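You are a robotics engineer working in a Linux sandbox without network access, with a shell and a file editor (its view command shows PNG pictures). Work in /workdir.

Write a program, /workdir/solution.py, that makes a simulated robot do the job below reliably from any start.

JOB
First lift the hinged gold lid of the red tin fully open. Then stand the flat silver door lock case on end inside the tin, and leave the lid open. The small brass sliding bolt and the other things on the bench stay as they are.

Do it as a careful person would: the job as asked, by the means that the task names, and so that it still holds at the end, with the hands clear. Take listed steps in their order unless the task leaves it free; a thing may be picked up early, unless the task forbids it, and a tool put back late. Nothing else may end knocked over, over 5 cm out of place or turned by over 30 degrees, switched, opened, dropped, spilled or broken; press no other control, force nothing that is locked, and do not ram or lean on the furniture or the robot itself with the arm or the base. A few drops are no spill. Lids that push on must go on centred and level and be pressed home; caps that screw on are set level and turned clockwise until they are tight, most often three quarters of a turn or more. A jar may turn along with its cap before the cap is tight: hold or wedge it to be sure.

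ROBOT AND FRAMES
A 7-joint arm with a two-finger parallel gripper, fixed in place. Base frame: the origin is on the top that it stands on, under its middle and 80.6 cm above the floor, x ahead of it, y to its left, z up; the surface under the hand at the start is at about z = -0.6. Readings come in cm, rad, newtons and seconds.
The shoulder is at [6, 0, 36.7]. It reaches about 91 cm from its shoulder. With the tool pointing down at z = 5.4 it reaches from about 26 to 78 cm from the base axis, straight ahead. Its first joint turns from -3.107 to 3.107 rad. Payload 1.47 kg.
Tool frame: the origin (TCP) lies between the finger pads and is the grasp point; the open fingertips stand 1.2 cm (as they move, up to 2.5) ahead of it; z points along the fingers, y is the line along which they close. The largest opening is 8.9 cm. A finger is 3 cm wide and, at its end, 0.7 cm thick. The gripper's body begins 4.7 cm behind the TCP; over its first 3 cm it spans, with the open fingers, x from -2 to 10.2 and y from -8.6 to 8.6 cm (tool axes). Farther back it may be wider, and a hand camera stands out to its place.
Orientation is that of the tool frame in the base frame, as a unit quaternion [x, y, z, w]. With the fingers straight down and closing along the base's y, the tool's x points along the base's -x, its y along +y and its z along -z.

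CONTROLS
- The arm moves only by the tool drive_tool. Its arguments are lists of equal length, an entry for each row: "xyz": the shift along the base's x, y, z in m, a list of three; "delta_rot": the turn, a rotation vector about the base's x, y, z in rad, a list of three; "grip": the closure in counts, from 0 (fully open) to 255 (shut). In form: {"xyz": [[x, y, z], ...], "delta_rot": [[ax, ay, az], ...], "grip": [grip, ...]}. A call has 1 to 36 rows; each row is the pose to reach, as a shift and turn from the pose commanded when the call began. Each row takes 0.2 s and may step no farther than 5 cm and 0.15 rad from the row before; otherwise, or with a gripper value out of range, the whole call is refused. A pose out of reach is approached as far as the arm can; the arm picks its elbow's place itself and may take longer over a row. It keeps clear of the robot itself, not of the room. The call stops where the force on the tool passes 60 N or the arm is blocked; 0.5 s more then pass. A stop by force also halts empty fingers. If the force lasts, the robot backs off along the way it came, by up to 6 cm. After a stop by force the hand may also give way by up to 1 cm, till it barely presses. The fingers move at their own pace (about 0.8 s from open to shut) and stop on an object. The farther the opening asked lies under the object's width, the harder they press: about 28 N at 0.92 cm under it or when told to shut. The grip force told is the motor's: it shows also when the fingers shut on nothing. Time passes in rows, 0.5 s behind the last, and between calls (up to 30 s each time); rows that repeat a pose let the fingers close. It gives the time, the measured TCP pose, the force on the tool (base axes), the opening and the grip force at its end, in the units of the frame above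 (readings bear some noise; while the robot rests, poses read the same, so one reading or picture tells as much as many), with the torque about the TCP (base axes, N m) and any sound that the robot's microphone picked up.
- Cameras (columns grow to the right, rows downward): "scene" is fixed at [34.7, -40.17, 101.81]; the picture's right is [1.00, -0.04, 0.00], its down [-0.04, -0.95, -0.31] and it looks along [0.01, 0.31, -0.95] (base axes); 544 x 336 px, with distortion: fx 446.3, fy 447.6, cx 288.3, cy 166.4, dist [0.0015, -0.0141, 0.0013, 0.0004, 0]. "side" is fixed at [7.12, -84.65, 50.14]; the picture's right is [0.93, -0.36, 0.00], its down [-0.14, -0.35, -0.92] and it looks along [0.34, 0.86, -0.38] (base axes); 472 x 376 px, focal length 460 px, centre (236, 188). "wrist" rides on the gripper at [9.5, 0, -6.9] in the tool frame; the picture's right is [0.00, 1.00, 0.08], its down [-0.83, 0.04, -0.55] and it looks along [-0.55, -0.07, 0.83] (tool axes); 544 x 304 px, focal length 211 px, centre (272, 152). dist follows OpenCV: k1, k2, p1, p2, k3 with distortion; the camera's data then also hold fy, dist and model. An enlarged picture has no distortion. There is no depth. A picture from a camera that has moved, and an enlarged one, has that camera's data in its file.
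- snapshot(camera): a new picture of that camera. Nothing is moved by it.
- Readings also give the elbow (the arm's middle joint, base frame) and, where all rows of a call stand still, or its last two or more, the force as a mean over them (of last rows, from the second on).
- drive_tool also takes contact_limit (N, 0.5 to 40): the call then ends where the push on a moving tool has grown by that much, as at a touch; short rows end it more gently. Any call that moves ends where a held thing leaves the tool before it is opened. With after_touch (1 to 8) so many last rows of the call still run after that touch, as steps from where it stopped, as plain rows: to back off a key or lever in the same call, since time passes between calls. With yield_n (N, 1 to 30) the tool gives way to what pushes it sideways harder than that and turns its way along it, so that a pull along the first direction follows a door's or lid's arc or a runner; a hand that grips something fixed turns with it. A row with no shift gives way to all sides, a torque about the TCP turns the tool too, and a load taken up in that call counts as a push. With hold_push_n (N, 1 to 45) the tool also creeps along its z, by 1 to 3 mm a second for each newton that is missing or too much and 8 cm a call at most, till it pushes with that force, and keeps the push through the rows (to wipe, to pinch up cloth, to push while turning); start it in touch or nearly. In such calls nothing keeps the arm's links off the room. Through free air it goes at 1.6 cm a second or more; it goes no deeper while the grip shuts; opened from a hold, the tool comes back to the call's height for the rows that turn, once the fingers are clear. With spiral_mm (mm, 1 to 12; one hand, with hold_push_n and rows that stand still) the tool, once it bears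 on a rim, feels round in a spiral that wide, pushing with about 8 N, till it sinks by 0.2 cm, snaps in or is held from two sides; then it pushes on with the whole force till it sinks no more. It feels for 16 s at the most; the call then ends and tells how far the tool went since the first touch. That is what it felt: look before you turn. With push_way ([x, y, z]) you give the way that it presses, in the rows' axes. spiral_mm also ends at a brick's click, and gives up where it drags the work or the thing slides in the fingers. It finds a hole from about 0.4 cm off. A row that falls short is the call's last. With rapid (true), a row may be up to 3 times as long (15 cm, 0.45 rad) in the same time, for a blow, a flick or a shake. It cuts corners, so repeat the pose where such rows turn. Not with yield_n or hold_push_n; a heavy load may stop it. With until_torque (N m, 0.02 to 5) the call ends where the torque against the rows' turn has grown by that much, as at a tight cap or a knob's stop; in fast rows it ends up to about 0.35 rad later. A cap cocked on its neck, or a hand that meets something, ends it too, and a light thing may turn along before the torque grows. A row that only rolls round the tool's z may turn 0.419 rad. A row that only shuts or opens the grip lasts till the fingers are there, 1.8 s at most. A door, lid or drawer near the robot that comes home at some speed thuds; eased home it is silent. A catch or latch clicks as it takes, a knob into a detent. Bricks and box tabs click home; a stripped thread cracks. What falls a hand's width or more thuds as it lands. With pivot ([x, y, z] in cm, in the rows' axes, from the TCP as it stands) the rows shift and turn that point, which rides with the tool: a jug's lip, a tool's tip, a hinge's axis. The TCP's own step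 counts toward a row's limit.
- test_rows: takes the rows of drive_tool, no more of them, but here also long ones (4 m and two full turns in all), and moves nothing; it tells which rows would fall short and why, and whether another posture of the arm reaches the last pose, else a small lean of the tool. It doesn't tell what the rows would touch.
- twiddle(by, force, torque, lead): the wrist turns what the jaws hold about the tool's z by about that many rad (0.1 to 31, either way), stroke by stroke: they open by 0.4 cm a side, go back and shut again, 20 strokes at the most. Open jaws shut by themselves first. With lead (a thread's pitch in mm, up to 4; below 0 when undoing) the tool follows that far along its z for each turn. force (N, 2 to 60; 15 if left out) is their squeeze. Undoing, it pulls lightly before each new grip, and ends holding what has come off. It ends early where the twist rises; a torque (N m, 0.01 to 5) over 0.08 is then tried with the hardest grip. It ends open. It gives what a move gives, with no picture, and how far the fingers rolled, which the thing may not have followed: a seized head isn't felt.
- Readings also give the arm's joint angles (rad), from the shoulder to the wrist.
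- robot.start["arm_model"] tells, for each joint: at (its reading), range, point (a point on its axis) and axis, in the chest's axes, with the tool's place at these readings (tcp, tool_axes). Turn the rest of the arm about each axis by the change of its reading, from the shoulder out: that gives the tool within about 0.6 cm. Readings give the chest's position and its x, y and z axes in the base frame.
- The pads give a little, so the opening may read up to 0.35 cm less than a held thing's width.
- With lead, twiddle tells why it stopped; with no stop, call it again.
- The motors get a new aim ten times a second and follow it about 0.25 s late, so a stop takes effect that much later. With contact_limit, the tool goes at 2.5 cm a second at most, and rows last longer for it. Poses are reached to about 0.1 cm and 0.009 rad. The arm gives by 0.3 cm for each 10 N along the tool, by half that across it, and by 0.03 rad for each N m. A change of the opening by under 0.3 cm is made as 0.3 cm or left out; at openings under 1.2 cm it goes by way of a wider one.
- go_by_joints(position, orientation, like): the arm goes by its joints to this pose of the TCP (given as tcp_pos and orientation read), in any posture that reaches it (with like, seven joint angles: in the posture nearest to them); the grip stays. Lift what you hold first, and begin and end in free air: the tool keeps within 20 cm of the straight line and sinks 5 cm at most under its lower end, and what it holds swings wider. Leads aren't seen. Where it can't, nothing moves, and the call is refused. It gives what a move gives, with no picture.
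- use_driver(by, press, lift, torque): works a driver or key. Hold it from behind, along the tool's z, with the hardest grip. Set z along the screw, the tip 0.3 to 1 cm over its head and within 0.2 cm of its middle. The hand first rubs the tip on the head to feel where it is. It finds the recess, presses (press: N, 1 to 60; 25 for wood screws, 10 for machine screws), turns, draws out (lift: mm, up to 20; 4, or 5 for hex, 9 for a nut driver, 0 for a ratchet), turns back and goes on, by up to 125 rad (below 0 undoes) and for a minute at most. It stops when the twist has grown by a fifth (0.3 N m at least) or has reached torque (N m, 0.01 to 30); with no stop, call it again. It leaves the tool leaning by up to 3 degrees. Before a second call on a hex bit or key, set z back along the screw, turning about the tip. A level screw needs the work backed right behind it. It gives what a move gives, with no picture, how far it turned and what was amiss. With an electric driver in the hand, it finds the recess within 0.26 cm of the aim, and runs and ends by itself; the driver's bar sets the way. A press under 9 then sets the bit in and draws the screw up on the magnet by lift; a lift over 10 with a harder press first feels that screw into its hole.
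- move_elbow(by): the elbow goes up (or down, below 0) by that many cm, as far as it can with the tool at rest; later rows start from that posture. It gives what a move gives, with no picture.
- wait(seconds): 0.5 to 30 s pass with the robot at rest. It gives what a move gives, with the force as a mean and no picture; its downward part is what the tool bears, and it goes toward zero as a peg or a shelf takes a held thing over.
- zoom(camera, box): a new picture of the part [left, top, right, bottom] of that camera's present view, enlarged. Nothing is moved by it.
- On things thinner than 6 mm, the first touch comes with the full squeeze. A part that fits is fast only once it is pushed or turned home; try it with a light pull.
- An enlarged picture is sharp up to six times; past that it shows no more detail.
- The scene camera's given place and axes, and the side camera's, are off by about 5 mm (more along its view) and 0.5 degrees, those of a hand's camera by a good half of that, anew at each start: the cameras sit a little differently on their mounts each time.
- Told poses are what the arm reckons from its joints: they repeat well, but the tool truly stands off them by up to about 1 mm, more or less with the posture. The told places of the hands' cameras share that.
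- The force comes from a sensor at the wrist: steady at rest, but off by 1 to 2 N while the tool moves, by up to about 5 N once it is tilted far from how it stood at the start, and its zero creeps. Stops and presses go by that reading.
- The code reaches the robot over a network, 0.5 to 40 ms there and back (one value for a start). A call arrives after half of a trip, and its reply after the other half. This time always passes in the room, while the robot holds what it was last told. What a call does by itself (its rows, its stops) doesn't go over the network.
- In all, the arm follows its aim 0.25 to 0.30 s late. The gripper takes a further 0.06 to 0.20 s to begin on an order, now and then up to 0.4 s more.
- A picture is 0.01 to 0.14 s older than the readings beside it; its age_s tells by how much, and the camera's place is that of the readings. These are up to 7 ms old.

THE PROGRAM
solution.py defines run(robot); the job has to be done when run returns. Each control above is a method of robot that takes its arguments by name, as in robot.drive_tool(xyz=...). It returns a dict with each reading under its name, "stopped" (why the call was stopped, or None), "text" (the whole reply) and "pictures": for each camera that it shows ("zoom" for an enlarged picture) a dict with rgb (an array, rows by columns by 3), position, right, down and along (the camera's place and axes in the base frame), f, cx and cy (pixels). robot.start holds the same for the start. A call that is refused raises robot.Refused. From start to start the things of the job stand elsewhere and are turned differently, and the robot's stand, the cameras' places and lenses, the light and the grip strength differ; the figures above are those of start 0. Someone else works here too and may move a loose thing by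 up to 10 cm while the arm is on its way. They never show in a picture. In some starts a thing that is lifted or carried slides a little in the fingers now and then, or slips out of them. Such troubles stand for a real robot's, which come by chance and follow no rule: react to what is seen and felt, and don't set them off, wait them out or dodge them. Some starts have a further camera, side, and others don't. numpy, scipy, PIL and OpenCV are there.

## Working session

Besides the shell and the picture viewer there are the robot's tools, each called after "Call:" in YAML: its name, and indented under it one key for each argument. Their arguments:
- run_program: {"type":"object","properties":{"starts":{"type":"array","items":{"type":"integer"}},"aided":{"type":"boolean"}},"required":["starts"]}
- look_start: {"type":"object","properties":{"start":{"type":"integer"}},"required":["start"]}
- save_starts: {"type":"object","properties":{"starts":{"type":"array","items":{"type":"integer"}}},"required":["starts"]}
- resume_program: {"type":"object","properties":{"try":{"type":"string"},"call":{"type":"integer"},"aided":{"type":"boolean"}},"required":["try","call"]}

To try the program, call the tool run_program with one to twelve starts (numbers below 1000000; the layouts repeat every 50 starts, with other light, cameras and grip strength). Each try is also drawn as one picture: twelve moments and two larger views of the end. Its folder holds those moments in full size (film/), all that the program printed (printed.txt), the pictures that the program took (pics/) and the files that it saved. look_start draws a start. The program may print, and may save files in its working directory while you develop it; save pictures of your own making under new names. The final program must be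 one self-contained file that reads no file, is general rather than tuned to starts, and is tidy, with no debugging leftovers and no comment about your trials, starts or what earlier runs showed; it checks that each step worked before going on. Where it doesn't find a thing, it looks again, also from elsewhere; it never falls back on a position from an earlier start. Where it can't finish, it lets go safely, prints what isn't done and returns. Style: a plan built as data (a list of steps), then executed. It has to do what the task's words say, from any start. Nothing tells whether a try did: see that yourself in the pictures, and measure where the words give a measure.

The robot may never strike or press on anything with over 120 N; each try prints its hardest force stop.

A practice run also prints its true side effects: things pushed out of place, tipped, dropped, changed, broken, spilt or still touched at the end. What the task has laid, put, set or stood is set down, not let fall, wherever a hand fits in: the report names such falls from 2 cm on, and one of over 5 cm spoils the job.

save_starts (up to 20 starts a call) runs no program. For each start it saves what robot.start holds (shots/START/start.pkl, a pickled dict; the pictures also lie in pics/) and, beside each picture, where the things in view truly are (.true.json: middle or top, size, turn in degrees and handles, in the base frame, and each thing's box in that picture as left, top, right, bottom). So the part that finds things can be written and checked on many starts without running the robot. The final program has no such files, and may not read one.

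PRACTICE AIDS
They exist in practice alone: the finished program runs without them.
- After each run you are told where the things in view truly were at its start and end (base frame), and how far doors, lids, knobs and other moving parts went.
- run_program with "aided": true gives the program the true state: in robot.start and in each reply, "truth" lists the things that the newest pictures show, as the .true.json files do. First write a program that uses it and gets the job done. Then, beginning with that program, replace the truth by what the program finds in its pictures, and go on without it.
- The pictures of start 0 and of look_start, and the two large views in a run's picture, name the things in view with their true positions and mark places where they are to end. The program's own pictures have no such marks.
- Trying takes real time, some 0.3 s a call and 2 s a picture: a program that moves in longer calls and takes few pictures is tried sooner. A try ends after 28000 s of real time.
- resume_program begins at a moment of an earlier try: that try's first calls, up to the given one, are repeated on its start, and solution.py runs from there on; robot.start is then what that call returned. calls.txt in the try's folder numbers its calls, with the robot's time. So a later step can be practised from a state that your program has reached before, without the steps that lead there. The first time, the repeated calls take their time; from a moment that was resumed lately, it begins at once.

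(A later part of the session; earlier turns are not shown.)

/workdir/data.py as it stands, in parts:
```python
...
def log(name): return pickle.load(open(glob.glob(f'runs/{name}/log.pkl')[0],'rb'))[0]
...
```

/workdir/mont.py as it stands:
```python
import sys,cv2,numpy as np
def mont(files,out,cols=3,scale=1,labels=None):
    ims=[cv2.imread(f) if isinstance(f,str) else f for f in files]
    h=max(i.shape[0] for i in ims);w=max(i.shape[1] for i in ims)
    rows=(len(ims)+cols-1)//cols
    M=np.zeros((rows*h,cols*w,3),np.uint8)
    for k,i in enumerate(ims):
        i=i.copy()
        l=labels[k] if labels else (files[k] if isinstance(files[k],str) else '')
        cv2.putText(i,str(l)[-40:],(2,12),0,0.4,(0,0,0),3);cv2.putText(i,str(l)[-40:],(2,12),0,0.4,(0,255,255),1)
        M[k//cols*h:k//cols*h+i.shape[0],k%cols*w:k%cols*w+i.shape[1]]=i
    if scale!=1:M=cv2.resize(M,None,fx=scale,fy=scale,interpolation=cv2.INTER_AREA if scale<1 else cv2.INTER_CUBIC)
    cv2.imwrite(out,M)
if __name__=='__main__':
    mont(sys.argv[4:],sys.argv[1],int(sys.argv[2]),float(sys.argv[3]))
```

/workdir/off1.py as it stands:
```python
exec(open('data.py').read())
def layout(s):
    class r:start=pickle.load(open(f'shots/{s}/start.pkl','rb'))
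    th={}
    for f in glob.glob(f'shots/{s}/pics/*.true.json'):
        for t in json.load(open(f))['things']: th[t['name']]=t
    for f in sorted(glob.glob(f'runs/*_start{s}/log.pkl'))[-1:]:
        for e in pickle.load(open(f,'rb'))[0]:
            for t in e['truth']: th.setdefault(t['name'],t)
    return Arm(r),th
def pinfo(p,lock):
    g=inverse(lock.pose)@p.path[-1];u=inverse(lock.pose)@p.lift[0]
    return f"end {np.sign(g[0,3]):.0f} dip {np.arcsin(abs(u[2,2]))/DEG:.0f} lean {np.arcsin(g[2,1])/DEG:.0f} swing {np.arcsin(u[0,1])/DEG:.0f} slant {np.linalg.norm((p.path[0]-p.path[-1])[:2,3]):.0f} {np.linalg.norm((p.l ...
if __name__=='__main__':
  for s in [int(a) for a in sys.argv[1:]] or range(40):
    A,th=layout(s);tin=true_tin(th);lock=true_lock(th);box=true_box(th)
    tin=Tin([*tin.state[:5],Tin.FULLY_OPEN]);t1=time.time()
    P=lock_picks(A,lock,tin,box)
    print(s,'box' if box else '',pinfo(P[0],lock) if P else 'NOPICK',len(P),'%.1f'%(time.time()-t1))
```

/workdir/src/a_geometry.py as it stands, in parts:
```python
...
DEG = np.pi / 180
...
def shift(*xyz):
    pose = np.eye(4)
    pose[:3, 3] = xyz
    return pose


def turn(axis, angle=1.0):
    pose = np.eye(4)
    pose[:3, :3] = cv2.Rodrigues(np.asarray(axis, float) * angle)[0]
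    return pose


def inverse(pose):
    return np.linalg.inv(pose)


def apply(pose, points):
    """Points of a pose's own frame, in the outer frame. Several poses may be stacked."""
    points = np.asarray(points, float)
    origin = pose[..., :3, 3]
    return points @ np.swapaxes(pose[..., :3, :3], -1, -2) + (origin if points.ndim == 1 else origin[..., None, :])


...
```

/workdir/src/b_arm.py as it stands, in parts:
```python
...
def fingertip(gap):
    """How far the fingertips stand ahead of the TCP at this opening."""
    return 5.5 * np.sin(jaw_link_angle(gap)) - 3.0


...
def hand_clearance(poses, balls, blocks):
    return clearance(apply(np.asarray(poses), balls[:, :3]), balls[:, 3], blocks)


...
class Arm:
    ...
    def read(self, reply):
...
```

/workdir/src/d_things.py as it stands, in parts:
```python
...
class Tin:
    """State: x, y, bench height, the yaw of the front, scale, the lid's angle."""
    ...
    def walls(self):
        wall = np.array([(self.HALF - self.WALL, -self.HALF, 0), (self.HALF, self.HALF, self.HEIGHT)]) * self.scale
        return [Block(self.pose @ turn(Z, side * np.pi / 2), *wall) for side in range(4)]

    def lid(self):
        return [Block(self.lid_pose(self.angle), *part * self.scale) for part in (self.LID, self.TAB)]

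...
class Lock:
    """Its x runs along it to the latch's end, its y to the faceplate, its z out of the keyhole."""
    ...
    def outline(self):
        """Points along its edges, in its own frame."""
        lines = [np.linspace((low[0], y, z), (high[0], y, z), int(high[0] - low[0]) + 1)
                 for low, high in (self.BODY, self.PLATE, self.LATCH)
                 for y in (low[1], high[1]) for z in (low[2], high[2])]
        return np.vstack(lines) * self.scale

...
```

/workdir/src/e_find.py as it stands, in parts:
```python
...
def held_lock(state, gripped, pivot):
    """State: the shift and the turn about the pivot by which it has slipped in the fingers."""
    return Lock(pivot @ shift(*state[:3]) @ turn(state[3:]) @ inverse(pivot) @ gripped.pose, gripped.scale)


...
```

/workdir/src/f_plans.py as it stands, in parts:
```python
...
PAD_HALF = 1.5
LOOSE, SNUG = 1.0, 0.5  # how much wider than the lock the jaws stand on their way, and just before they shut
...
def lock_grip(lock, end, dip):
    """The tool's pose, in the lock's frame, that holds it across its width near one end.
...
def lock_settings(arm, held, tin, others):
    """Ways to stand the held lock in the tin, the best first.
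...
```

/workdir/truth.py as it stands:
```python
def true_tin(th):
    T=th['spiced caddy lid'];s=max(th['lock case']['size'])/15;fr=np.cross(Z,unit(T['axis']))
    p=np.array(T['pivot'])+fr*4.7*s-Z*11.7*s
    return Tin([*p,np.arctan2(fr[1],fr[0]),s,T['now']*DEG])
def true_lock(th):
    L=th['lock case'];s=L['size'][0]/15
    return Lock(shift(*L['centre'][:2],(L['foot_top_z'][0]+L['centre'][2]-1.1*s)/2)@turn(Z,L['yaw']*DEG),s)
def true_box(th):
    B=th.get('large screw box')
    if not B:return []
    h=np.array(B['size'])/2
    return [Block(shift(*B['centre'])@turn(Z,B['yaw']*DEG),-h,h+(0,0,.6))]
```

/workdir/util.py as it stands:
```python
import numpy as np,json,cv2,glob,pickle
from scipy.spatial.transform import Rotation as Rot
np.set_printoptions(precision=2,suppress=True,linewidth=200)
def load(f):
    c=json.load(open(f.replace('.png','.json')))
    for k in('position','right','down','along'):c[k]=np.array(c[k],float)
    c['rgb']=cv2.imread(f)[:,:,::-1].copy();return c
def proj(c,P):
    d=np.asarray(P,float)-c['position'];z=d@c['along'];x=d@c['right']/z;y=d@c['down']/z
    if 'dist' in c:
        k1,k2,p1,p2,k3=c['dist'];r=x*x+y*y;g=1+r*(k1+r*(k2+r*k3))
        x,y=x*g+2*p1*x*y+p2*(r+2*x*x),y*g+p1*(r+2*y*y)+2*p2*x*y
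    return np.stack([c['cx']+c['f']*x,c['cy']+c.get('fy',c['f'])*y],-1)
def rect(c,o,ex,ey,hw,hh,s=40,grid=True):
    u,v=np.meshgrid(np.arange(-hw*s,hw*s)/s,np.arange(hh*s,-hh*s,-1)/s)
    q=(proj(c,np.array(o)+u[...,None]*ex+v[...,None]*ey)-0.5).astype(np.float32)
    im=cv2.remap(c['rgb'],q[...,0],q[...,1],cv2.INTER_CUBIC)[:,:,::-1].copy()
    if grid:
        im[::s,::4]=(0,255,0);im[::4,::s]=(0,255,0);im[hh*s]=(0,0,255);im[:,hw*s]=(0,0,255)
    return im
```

```bash
cd /workdir && cat runs/011_start27/dev.txt; cat runs/011_start1/dev.txt
```

```text
calibrate #0 0s
  [3] Fingers 0.67/26 [-0.01 -0.05  0.42] 
find_tin #2 2s
  [6] Tin 0.52/242 [ 74.31 -41.78  -0.84   4.06   1.06   0.3 ] err [-0.06 -0.06  0.18  0.09  0.02 -0.65]
find_lock #12 17s
  [8] Lock 0.50/78 [ 83.88 -19.57  -0.86   6.16   1.05] err [-0.12 -0.07  0.1 ] s-0.001
  [9] Carton 0.51/149 [81.34 -6.87 -0.79 -0.13 16.66 11.49  8.7 ] 
swing_lid #23 35s
  width 0.6 to 108 c1.0 [-0.87  0.5   0.  ]
  [10] Tin 0.42/113 [ 74.3  -41.7   -0.91   4.05   1.05   0.31] err [-0.08  0.02  0.11 -0.02  0.01 -0.04]
  [11] Tin 0.42/112 [ 74.26 -41.76  -0.85   4.05   1.06   0.31] err [-0.12 -0.04  0.17 -0.1   0.02 -0.22]
  gap 0.83
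find_tin #39 72s
  [13] Tin 0.52/234 [ 74.13 -41.83  -0.86   4.04   1.05   1.84] err [-0.15 -0.01  0.16 -0.56  0.01  0.31]
pick_lock #46 81s
  end -1 dip 55 lean -14 swing 10 c6.9
  [14] Lock 0.49/83 [ 0.11  0.09 -0.24  0.   -0.    0.01] err [ 0.01  0.01 -0.14] s0.000
  [15] Lock 0.47/78 [ 0.11  0.07 -0.22  0.   -0.    0.  ] err [-0.   -0.01 -0.12] s0.000
  gap 5.51
  [16] Lock 0.54/57 [ 0.21  0.01  0.66 -0.01 -1.18  0.01] err [ 0.06 -0.04 -0.12] s0.000
stand_lock #63 115s
>> Could not stand the lock case in the tin: the hand finds no clear way there
stand_lock #64 117s
>> Could not stand the lock case in the tin: the hand finds no clear way there
stand_lock #65 119s
>> Could not stand the lock case in the tin: the hand finds no clear way there
stand_lock #66 120s
>> Could not stand the lock case in the tin: the hand finds no clear way there
stand_lock #67 122s
>> Could not stand the lock case in the tin: the hand finds no clear way there
stand_lock #68 124s
>> Could not stand the lock case in the tin: the hand finds no clear way there
  stop#71 drive_tool stopped in row 10: the force on the tool changed by as much as was ask [78.51, -20.3, 13.99] [0.5, 0.5, -4.3] [0.0, 0.06, -0.03]
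  stop#72 drive_tool stopped in row 3: the force on the tool changed by as much as was aske [78.41, -20.27, 14.0] [0.7, 0.0, -3.1] [0.01, 0.03, -0.04]
  stop#73 drive_tool stopped in row 3: the force on the tool changed by as much as was aske [78.42, -20.29, 13.98] [1.1, 0.1, -2.4] [-0.03, -0.02, -0.06]
  left 14.84 [ 1.1  0.1 -2.4]
>> Not done: stand the lock case in the tin
end #75 142s
calibrate #0 0s
  [3] Fingers 0.69/27 [-0.38 -0.15 -0.04] 
find_tin #4 6s
  [8] Tin 0.49/226 [ 11.89 -53.26  -0.11   3.09   1.02   0.11] err [-0.03  0.16  0.33  0.23 -0.04 -0.68]
find_lock #16 28s
  [10] Lock 0.53/73 [ 50.95 -48.72  -0.11   5.43   1.01] err [-0.15  0.08  0.2 ] s-0.010
  [11] Carton 0.49/165 [ 60.16 -36.93  -0.05   1.56  17.63  11.5    9.05] 
swing_lid #28 48s
  width 3.0 to 108 c2.1 [-0.97  0.   -0.26]
  [12] Tin 0.54/93 [ 11.83 -53.44  -0.24   3.08   1.01   0.11] err [-0.09 -0.03  0.2  -0.05 -0.06 -0.48]
  [13] Tin 0.50/74 [ 11.86 -53.44  -0.25   3.08   1.01   0.11] err [-0.06 -0.03  0.18 -0.08 -0.05 -0.26]
  gap 3.04
find_tin #47 87s
  [15] Tin 0.55/219 [ 12.05 -53.37  -0.14   3.1    1.01   1.74] err [ 0.03  0.09  0.29  0.45 -0.08  0.78]
swing_lid #56 99s
  width 0.6 to 108 c0.4 [-1. -0.  0.]
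  [16] Tin 0.47/90 [ 12.01 -53.33  -0.19   3.1    1.01   1.73] err [ 0.    0.13  0.25  0.75 -0.09  0.24]
  [17] Tin 0.45/98 [ 12.06 -53.36  -0.17   3.1    1.01   1.74] err [ 0.05  0.1   0.26  0.54 -0.08  0.74]
  gap 0.8
find_tin #71 121s
  [19] Tin 0.47/243 [ 12.32 -53.45  -0.17   3.09   1.01   1.83] err [ 0.11  0.06  0.26 -0.43 -0.08 -0.1 ]
pick_lock #79 132s
  end -1 dip 45 lean 0 swing 0 c3.2
  [20] Lock 0.49/77 [ 0.    0.08 -0.15 -0.    0.   -0.  ] err [-0.11  0.1   0.16] s-0.012
  [21] Lock 0.52/76 [ 0.02  0.09 -0.24  0.   -0.   -0.  ] err [-0.09  0.09  0.07] s-0.012
  gap 5.38
  [22] Lock 0.53/75 [-0.21  0.01  0.07  0.    0.01  0.01] err [-0.02  0.11 -0.  ] s-0.012
stand_lock #94 156s
  c2.2 [-0.65  0.31 -0.7 ]
  [23] Lock 0.45/72 [ 0.27  0.02  0.54 -0.01 -0.08  0.  ] err [-0.05  0.11 -0.  ] s-0.012
  c0.6 [-0.65 -0.04 -0.76]
  [24] Lock 0.48/73 [ 0.64  0.05  1.18 -0.   -0.03 -0.01] err [ 0.06  0.1  -0.02] s-0.012
  c0.4 [-0.69 -0.05 -0.73]
  [25] Lock 0.49/73 [ 0.66  0.05  0.97 -0.   -0.02 -0.  ] err [-0.15  0.13  0.06] s-0.012
  [26] Tin 0.41/34 [ 12.35 -53.4   -0.18   3.1    1.01   1.83] err [ 0.14  0.11  0.25 -0.01 -0.08  0.04]
  [27] Tin 0.63/69 [ 12.19 -53.44  -0.2    3.1    1.01   1.83] err [-0.02  0.07  0.24 -0.23 -0.08  0.07]
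  stop#114 drive_tool stopped in row 16: the force on the tool changed by as much as was ask [10.4, -53.55, 14.6] [0.0, 0.0, -3.0] [-0.04, 0.08, 0.0]
  stop#115 drive_tool stopped in row 4: the force on the tool changed by as much as was aske [10.42, -53.55, 14.6] [-0.1, 0.0, -2.9] [-0.04, 0.08, 0.01]
  left 0.82 [-0.1  0.  -2.9]
find_tin #118 203s
  [29] Tin 0.47/243 [ 12.36 -53.08  -0.2    3.1    1.01   1.83] err [ 0.05 -0.02  0.24  0.49 -0.09 -0.07]
>> Done: the lid is open and the lock case stands in the tin.
end #126 212s
```

```bash
cd /workdir && for r in 008_start27 009_start27 009_start24 009_start37; do echo == $r; cut -c1-170 runs/$r/printed.txt | tail -12; done; cut -c1-150 runs/011_start27/calls.txt | sed -n 46,66p
```

```text
== 008_start27
FAIL Refused('it found no way there; nothing moved')
                                                                                                                                                                          
== 009_start27
[deep30 18 to 105] gap 0.83 0.83/0.63 f [1.  0.9 3.1] dq 0.01  ! away None 0.6
-> 105.0 [-0.1 -0.3  0. ]
pick -1 50 3.3 1.9 MOVED low lock case [84.0, -19.5, 0.2] [91.6, -21.4, 0.2]
pick -1 45 0.6 1.8  ! down stopped in row 9: the force on the tool changed by as much as was asked; the commanded pose now lies on the row's line, as far along as the too
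gap 5.51/5.52  ! lift None 0.69
held [-6.01  0.06  1.2 ] 71 5.51 -5.08 above [-0.57 -0.02  1.01] 95 5.51 -4.75 seat stopped in row 13 [ 0.02 -0.    9.58] [ 0.2 -0.4 -2.5] END 63 64.9 tin [ 1.36  2.69 -0
                                                                                                                                                                          
== 009_start24
[face90 8 to 105] gap 0.44 0.44/0.37 f [-0.8  0.   3.8] dq 0.01 -> 104.8 [-0.08  0.03  0.01]
pick -1 50 0.2 2.8 gap 5.57/5.55 held [-0.02  0.08 -0.15] 0 5.57 -4.3 above [ 0.04 -0.03 -0.21] 62 5.57 -4.27 seat stopped in row 31 [-0.06 -0.05  0.02] [ 0.4 -0.1 -2.8] 
                                                                                                                                                                          
== 009_start37
[side-15 -0 to 51] gap 2.76 2.76/2.78 f [ 0.4 -0.6  0.1] dq 0.01 -> 51.1 [-0.06 -0.19 -0.01]
[deep-90 51 to 105] gap 0.71 0.78/0.56 f [ 0.8 -0.8 -0.8] dq 0.03 -> 105.0 [-0.02 -0.18 -0.02]
pick -1 50 0.2 3.4 MOVED low lock case [83.3, -25.1, 0.0] [76.6, -23.6, 0.0]
pick -1 45 0.0 3.5 gap 4.87/4.86 held [ 0.01  0.   -0.18] 0 4.87 -2.8 above [-0.02 -0.02 -0.23] 62 4.87 -2.42 seat stopped in row 28 [-0.04 -0.01  0.03] [-0.1 -0.3 -1.9] 
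                                                                                                                                                                          
46 67.6 s zoom
47 70.0 s drive_tool
48 73.3 s go_by_joints
49 73.3 s test_rows
50 77.8 s drive_tool
51 78.8 s wait
52 78.9 s snapshot
53 81.0 s drive_tool
54 83.5 s drive_tool
55 84.6 s wait
56 84.6 s snapshot
57 85.8 s drive_tool
58 88.5 s drive_tool
59 89.8 s drive_tool
60 93.8 s drive_tool
61 94.8 s wait
62 94.8 s snapshot
63 97.2 s drive_tool
64 98.3 s wait
65 99.4 s wait
66 100.5 s wait
```

View /workdir/runs/011_start27/film.png

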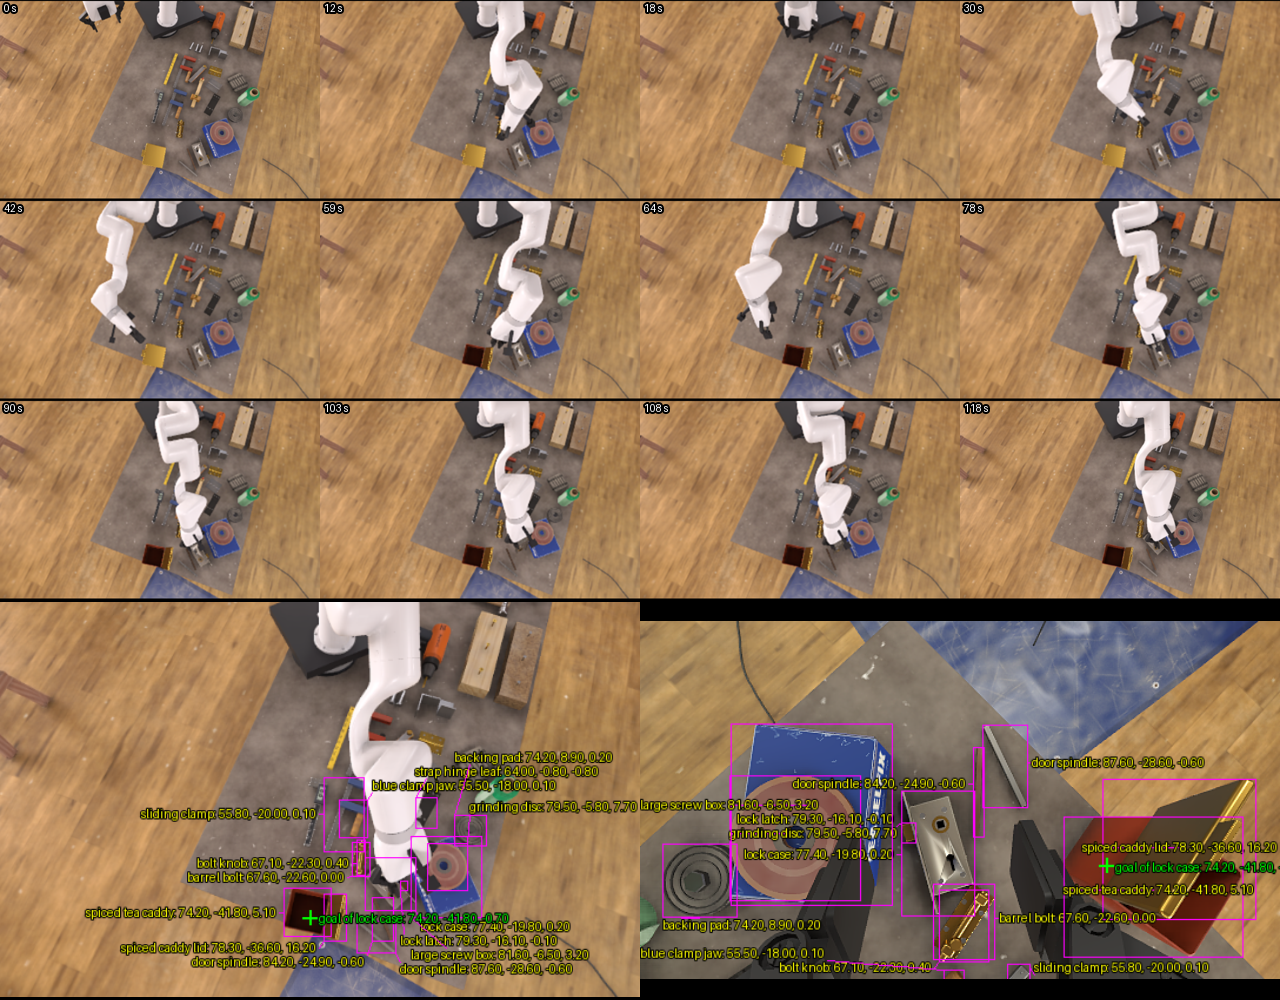

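```bash
cd /workdir && cat > off2.py <<'E'
exec(open('off1.py').read().split("if __name__")[0])
for s in [int(a) for a in sys.argv[1:]] or range(40):
    A,th=layout(s);tin=true_tin(th);lock=true_lock(th);box=true_box(th)
    tin=Tin([*tin.state[:5],Tin.FULLY_OPEN])
    held=Lock(inverse(lock_grip(lock,-1,45*DEG)),lock.scale);o=[]
    for d in (0,15,30,45,60,75,90):
        h=held_lock(np.array([0,0,0,0,-d*DEG,0]),held,shift(-1.1,0,fingertip(held.width)-.4))
        st=next(lock_settings(A,h,tin,box),None);o.append('%4.1f'%st.cost if st else '  --')
    print(s,'tin %.0f lock %.0f'%(np.linalg.norm(tin.state[:2]-(6,0)),np.linalg.norm(lock.pose[:2,3]-(6,0))),*o)
E
(python off2.py $(seq 0 19) > /tmp/a & python off2.py $(seq 20 39) > /tmp/b; wait); cat /tmp/a /tmp/b
```

```text
0 tin 41 lock 58  2.7  1.4  0.3  0.6  1.6  0.6  0.5
1 tin 54 lock 66  2.0  0.7  0.4  0.6  1.7  0.5  0.4
2 tin 57 lock 67  1.7  0.7  0.4  0.6  1.1  0.9  0.9
3 tin 52 lock 63  1.7  1.0  0.4  0.5  1.1  0.9  1.0
4 tin 55 lock 62  3.4  2.6  0.6  0.6  1.2  1.1  0.9
5 tin 64 lock 69  1.3  0.4  0.4  0.7  1.1  0.5  0.4
6 tin 53 lock 66  2.2  1.1  0.4  0.6  1.6  0.5  0.6
7 tin 32 lock 62  2.2  1.0  0.4  1.7  1.2  0.6  0.6
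8 tin 58 lock 68  2.5  1.4  0.4  0.7  1.0  1.0  0.7
9 tin 59 lock 68  2.8  2.1  1.2  0.8  0.9  0.7  0.6
10 tin 35 lock 53  1.6  1.2  1.9  1.4  1.5  1.0  1.0
11 tin 44 lock 64  3.0  2.2  1.4  1.4  1.4  1.2  1.1
12 tin 54 lock 65  2.0  1.4  0.5  0.6  1.1  0.9  0.9
13 tin 43 lock 65  2.0  1.0  0.5  0.6  1.1  0.8  0.7
14 tin 56 lock 66  2.1  0.8  0.4  0.6  1.2  0.4  0.4
15 tin 59 lock 67  1.4  1.2  0.6  0.6  1.1  0.9  0.8
16 tin 58 lock 69  2.7  1.3  0.4  0.7  1.4  0.5  0.4
17 tin 60 lock 69  2.8  1.4  0.4  0.7  1.0  0.6  0.5
18 tin 56 lock 64  3.2  2.0  0.5  0.6  0.8  0.5  0.5
19 tin 41 lock 61  1.7  0.7  0.5  0.6  1.1  0.7  0.6
20 tin 59 lock 63  2.1  0.8  0.4  0.6  1.1  0.6  0.5
21 tin 71 lock 80  2.6  1.5  1.1  2.2  1.1  0.6  0.5
22 tin 41 lock 67  1.7  0.5  0.3  0.6  1.0  0.8  0.8
23 tin 50 lock 61  2.8  2.1  1.1  1.2  0.9  0.6  0.5
24 tin 63 lock 80  2.7  1.1  1.4  0.8  1.6  1.2  0.9
25 tin 59 lock 66  1.4  1.2  0.7  1.1  1.4  1.1  0.9
26 tin 50 lock 57  1.4  1.4  1.2  1.3  1.4  1.1  0.9
27 tin 80 lock 80  1.7  1.8   --   --   --  1.5  1.1Traceback (most recent call last):
  File "/workdir/off2.py", line 3, in <module>
    A,th=layout(s);tin=true_tin(th);lock=true_lock(th);box=true_box(th)
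         ~~~~~~^^^
  File "<string>", line 8, in layout
EOFError: Ran out of input
```

```bash
cd /workdir && rm runs/010_*/log.pkl; (python off2.py $(seq 28 33) > /tmp/a & python off2.py $(seq 34 39) > /tmp/b; wait); cat /tmp/a /tmp/b
```

```text
28 tin 49 lock 58  2.7  1.5  0.4  0.6  1.6  0.6  0.6
29 tin 50 lock 62  1.4  0.5  0.4  0.6  1.1  0.8  0.5
30 tin 50 lock 61  2.4  1.0  0.4  0.6  1.0  0.4  0.4
31 tin 56 lock 80  2.5  1.2  0.4  0.6  1.3  0.5  0.4
32 tin 50 lock 63  2.4  1.7  0.6  0.6  1.3  0.5  0.4
33 tin 49 lock 60  2.8  1.6  0.4  0.6  0.8  0.5  0.6
34 tin 65 lock 79  3.9  2.9  1.1  0.9  1.4  1.3  1.1
35 tin 31 lock 53  2.3  1.0  0.4  1.0  1.3  0.5  0.6
36 tin 59 lock 62  2.9  2.1  1.2  1.4  1.0  1.1  1.0
37 tin 76 lock 81  3.5  2.0  1.4   --  2.2  0.8  0.5
38 tin 51 lock 61  1.4  1.2  1.1  1.3  1.5  1.1  0.9
39 tin 48 lock 69  2.7  1.4  0.4  0.6  1.1  1.1  0.9
```

```bash
cd /workdir && cat runs/010_start1/printed.txt | head; ls runs/010_start1/pics/*.png | xargs -n1 basename | tr '\n' ' '
```

```text
Could not pick up the lock case: the lock case is not where it was
Could not pick up the lock case: the lock case does not sit in the fingers as it should
Could not pick up the lock case: the lock case does not sit in the fingers as it should
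Could not pick up the lock case: the lock case does not sit in the fingers as it should
Done: the lid is open and the lock case stands in the tin.
Traceback (most recent call last):
000_scene.png 000_side.png 000_wrist.png 005_wrist.png 008_wrist.png 009_zoom.png 010_zoom.png 015_zoom.png 020_zoom.png 025_wrist.png 030_zoom.png 035_zoom.png 049_wrist.png 052_wrist.png 064_zoom.png 069_zoom.png 078_wrist.png 081_wrist.png 092_zoom.png 097_zoom.png 106_wrist.png 114_zoom.png 118_zoom.png 126_wrist.png 131_wrist.png 135_wrist.png 142_zoom.png 145_zoom.png 150_zoom.png 153_zoom.png 161_wrist.png 166_wrist.png 170_wrist.png 177_zoom.png 180_zoom.png 185_zoom.png 188_zoom.png 198_wrist.png 203_wrist.png 207_wrist.png 213_zoom.png 217_zoom.png 221_zoom.png 224_zoom.png 232_wrist.png 236_wrist.png 241_wrist.png 246_wrist.png 250_wrist.png 252_wrist.png 257_wrist.png 267_zoom.png 271_zoom.png 
```

```bash
cd /workdir/runs/010_start1/pics && python ../../../mont.py /tmp/m.png 3 0.8 131_wrist.png 135_wrist.png 150_zoom.png 166_wrist.png 170_wrist.png 185_zoom.png 203_wrist.png 207_wrist.png 221_zoom.png
```

```text
(no output)
```

View /tmp/m.png

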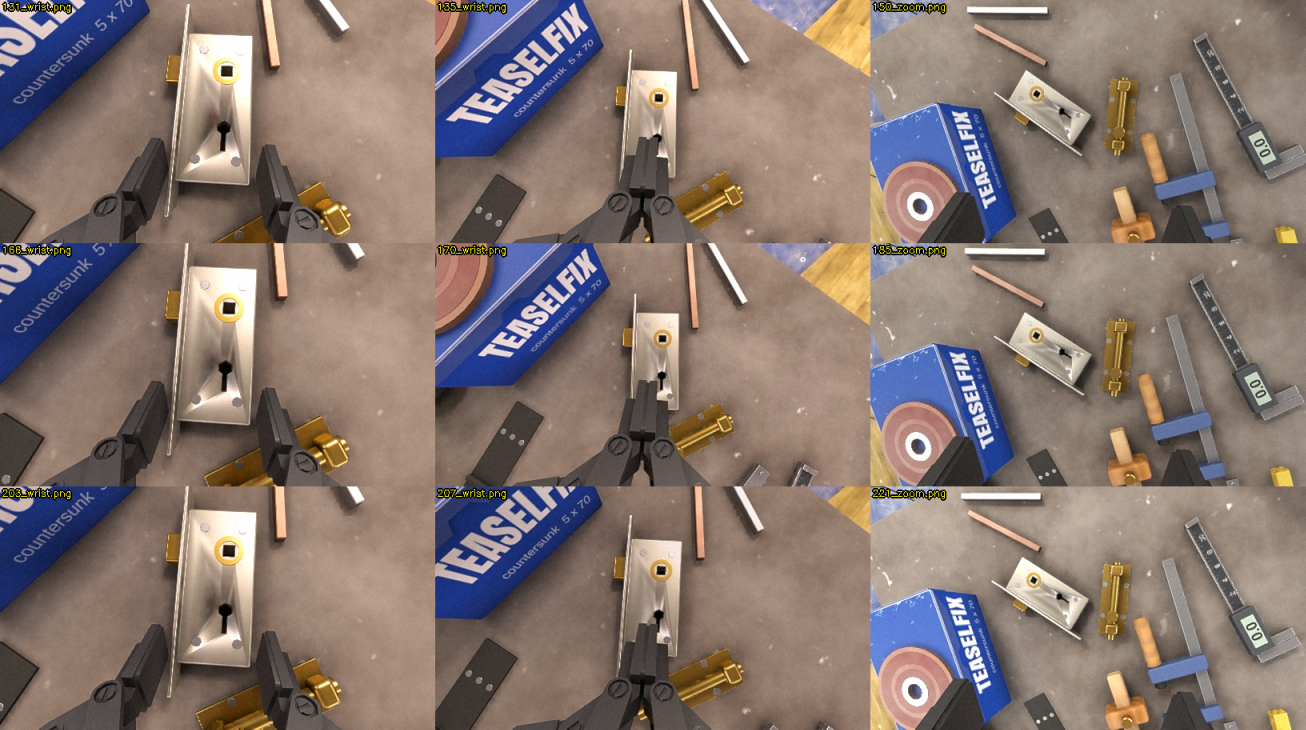

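```bash
cd /workdir && cat > /tmp/t.py <<'E'
exec(open('data.py').read())
l=log('011_start1')
mont([e['pic']['rgb'][:,:,::-1].copy() for e in (l[23],l[25],l[27],l[28],l[29],log('011_start27')[16])],'/tmp/m.png',3,.8)
print(l[29]['th']['lock case'],l[29]['th']['lock latch'])
E
python /tmp/t.py
```

```text
{'name': 'lock case', 'centre': [12.4, -52.8, 6.9], 'size': [15.3, 5.3, 2.2], 'yaw': -93.0, 'tilt': 90, 'foot_top_z': [-1.2, 14.9]} {'name': 'lock latch', 'centre': [12.5, -56.2, 5.0], 'handles': [[12.4, -57.1, 5.3]], 'moves': 'slides', 'axis': [0.05, 0.96, -0.26], 'now': 0.22, 'shut_open': [0.0, 1.1]}
```

View /tmp/m.png

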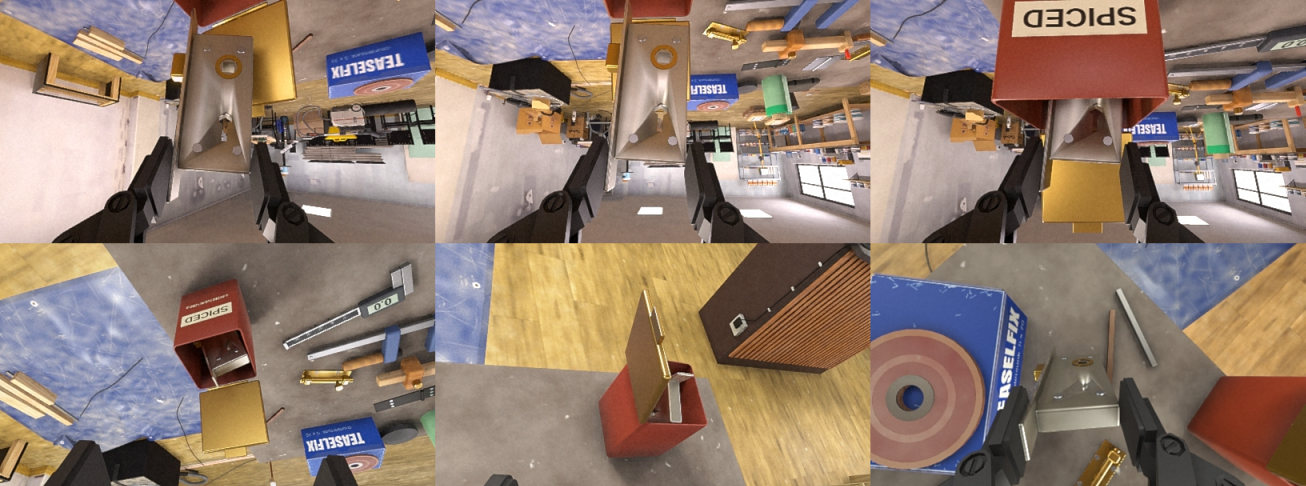

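```bash
cd /workdir && cat > /tmp/t.py <<'E'
exec(open('off1.py').read().split("if __name__")[0])
A,th=layout(1)
for sc in (.93,1.07):
 tin=Tin([0,0,0,0,sc,Tin.FULLY_OPEN]);lock=Lock(np.eye(4),sc)
 for dip in (40,45,55,68):
  for deeper in (0,.5,1,1.5):
    held=Lock(inverse(shift(deeper,0,-.15)@lock_grip(lock,-1,dip*DEG)),sc)
    hanging = turn(X, -4 * DEG) @ turn(Y,  np.pi / 2)
    foot = apply(hanging, held.outline())[:, 2].min()
    tool = hanging @ inverse(held.pose)
    middle = apply(hanging, (0, 0, 1.3))[0], apply(tool, (PAD_HALF, 0, fingertip(held.width)))[1]
    tool = shift(-middle[0], -middle[1], Tin.WALL * tin.scale - foot) @ tool
    balls = A.balls(held.width + SNUG, held)
    offsets = np.array(list(product(np.arange(-2.4,2.5,.3), (-.5,-0.25, 0, 0.25,.5))))
    nudges = np.array([shift(*offset, 0) for offset in offsets]);o=[]
    for yaw in (0,15,30,45,315,330,345):
        poses = tin.pose @ turn(Z, yaw*DEG) @ nudges @ tool
        room = np.minimum(hand_clearance(poses, balls, tin.walls()), hand_clearance(poses, balls, tin.lid()) - 0.2)
        o.append('%5.2f(%4.1f)'%(room.max(),offsets[room.argmax(),0]))
    print(sc,dip,deeper,*o)
E
python /tmp/t.py
```

```text
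0.93 40 0  0.24( 1.2)  0.30( 0.3)  0.33(-1.2)  0.48(-0.6)  0.48(-0.6)  0.41(-0.3)  0.36(-1.2)
0.93 40 0.5 -0.01( 1.2)  0.14(-0.3)  0.19(-0.6)  0.33(-0.6)  0.33(-0.6)  0.32(-0.9)  0.16(-0.9)
0.93 40 1 -0.24( 1.2) -0.07(-1.8)  0.09(-0.9)  0.15(-0.9)  0.15(-0.9)  0.12(-0.9) -0.10(-0.3)
0.93 40 1.5 -0.29( 0.9) -0.18(-1.8) -0.04(-0.9)  0.02(-0.9)  0.02(-0.9)  0.02(-1.2) -0.14(-0.3)
0.93 45 0  0.24( 1.2)  0.30( 0.3)  0.34(-0.3)  0.46(-0.6)  0.46(-0.6)  0.45(-0.3)  0.35(-1.2)
0.93 45 0.5 -0.01( 1.2)  0.14(-0.3)  0.20(-0.6)  0.30(-0.9)  0.30(-0.9)  0.34(-0.9)  0.15(-0.9)
0.93 45 1 -0.24( 0.9) -0.09(-1.8)  0.06(-0.9)  0.14(-0.9)  0.14(-0.9)  0.13(-0.9) -0.10(-0.3)
0.93 45 1.5 -0.29( 0.9) -0.15(-0.9) -0.09(-1.5) -0.04(-1.2) -0.04(-1.2)  0.01(-1.2) -0.15(-0.3)
0.93 55 0  0.21(-2.1)  0.27(-1.8)  0.28(-0.0)  0.33(-0.3)  0.33(-0.3)  0.40(-0.9)  0.30(-0.9)
0.93 55 0.5 -0.01( 0.9)  0.09(-1.2)  0.12(-1.2)  0.16(-0.6)  0.16(-0.6)  0.26(-0.9)  0.11(-0.9)
0.93 55 1 -0.29( 0.9) -0.15(-1.8) -0.04(-1.2) -0.05(-0.9) -0.05(-0.9)  0.08(-1.2) -0.10(-0.3)
0.93 55 1.5 -0.30( 0.6) -0.26(-0.3) -0.15(-0.9) -0.10(-1.2) -0.10(-1.2) -0.12(-0.9) -0.20(-2.4)
0.93 68 0 -0.01( 0.3)  0.07(-1.2)  0.00(-0.6)  0.02(-1.2)  0.02(-1.2)  0.16(-1.2)  0.08(-0.6)
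0.93 68 0.5 -0.29(-2.4) -0.24(-1.8) -0.13(-1.2) -0.02(-1.2) -0.02(-1.2) -0.09(-0.9) -0.09(-2.4)
0.93 68 1 -0.35( 0.6) -0.48( 2.1) -0.44(-1.8) -0.36(-1.2) -0.36(-1.2) -0.28(-2.1) -0.26(-1.5)
0.93 68 1.5 -0.47( 1.2) -0.48( 2.1) -0.46(-0.9) -0.41(-0.9) -0.41(-0.9) -0.45(-2.1) -0.51( 1.2)
1.07 40 0  0.46(-2.4)  0.46( 0.3)  0.53(-0.3)  0.75(-0.6)  0.75(-0.6)  0.69(-0.3)  0.54(-0.0)
1.07 40 0.5  0.22( 1.2)  0.36(-1.2)  0.42(-0.6)  0.60(-0.6)  0.60(-0.6)  0.58(-0.9)  0.38(-0.0)
1.07 40 1 -0.02( 1.2)  0.16(-0.0)  0.30(-0.9)  0.41(-0.9)  0.41(-0.9)  0.39(-0.9)  0.13(-1.2)
1.07 40 1.5 -0.07( 1.2)  0.06(-1.8)  0.19(-0.6)  0.27(-0.9)  0.27(-0.9)  0.29(-1.2)  0.10(-0.3)
1.07 45 0  0.46(-2.4)  0.46( 0.3)  0.54(-0.3)  0.72(-0.6)  0.72(-0.6)  0.69(-0.3)  0.57(-0.0)
1.07 45 0.5  0.22( 1.2)  0.36(-1.2)  0.42(-0.6)  0.57(-0.6)  0.57(-0.6)  0.58(-0.9)  0.38(-0.9)
1.07 45 1 -0.02( 1.2)  0.14(-0.0)  0.30(-0.9)  0.41(-0.9)  0.41(-0.9)  0.40(-0.9)  0.14(-0.3)
1.07 45 1.5 -0.07( 0.6)  0.02(-2.1)  0.14(-1.2)  0.23(-1.2)  0.23(-1.2)  0.29(-1.2)  0.07(-0.3)
1.07 55 0  0.44(-2.4)  0.47( 0.3)  0.52(-0.3)  0.62(-0.6)  0.62(-0.6)  0.69(-0.3)  0.56(-0.9)
1.07 55 0.5  0.21(-2.4)  0.36(-2.1)  0.35(-0.3)  0.42(-0.6)  0.42(-0.6)  0.56(-0.9)  0.37(-1.8)
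1.07 55 1 -0.03( 0.6)  0.11(-0.0)  0.21(-1.5)  0.23(-0.9)  0.23(-0.9)  0.38(-1.2)  0.15(-0.3)
1.07 55 1.5 -0.07( 0.6) -0.02(-0.3)  0.02(-1.5)  0.04(-0.9)  0.04(-0.9)  0.07(-1.5)  0.03(-1.5)
1.07 68 0  0.27(-2.4)  0.40(-0.0)  0.28(-1.2)  0.37(-0.9)  0.37(-0.9)  0.47(-0.9)  0.43(-0.6)
1.07 68 0.5  0.05(-0.3) -0.02(-2.1)  0.05(-1.5)  0.08(-0.9)  0.08(-0.9)  0.09(-1.5)  0.22(-1.2)
1.07 68 1 -0.26(-2.4) -0.42(-2.4) -0.28(-1.8) -0.24(-2.1) -0.24(-2.1) -0.08(-2.4)  0.02(-1.2)
1.07 68 1.5 -0.34(-0.3) -0.50( 1.2) -0.45( 1.5) -0.40(-1.5) -0.40(-1.5) -0.33(-1.5) -0.40(-1.2)
```

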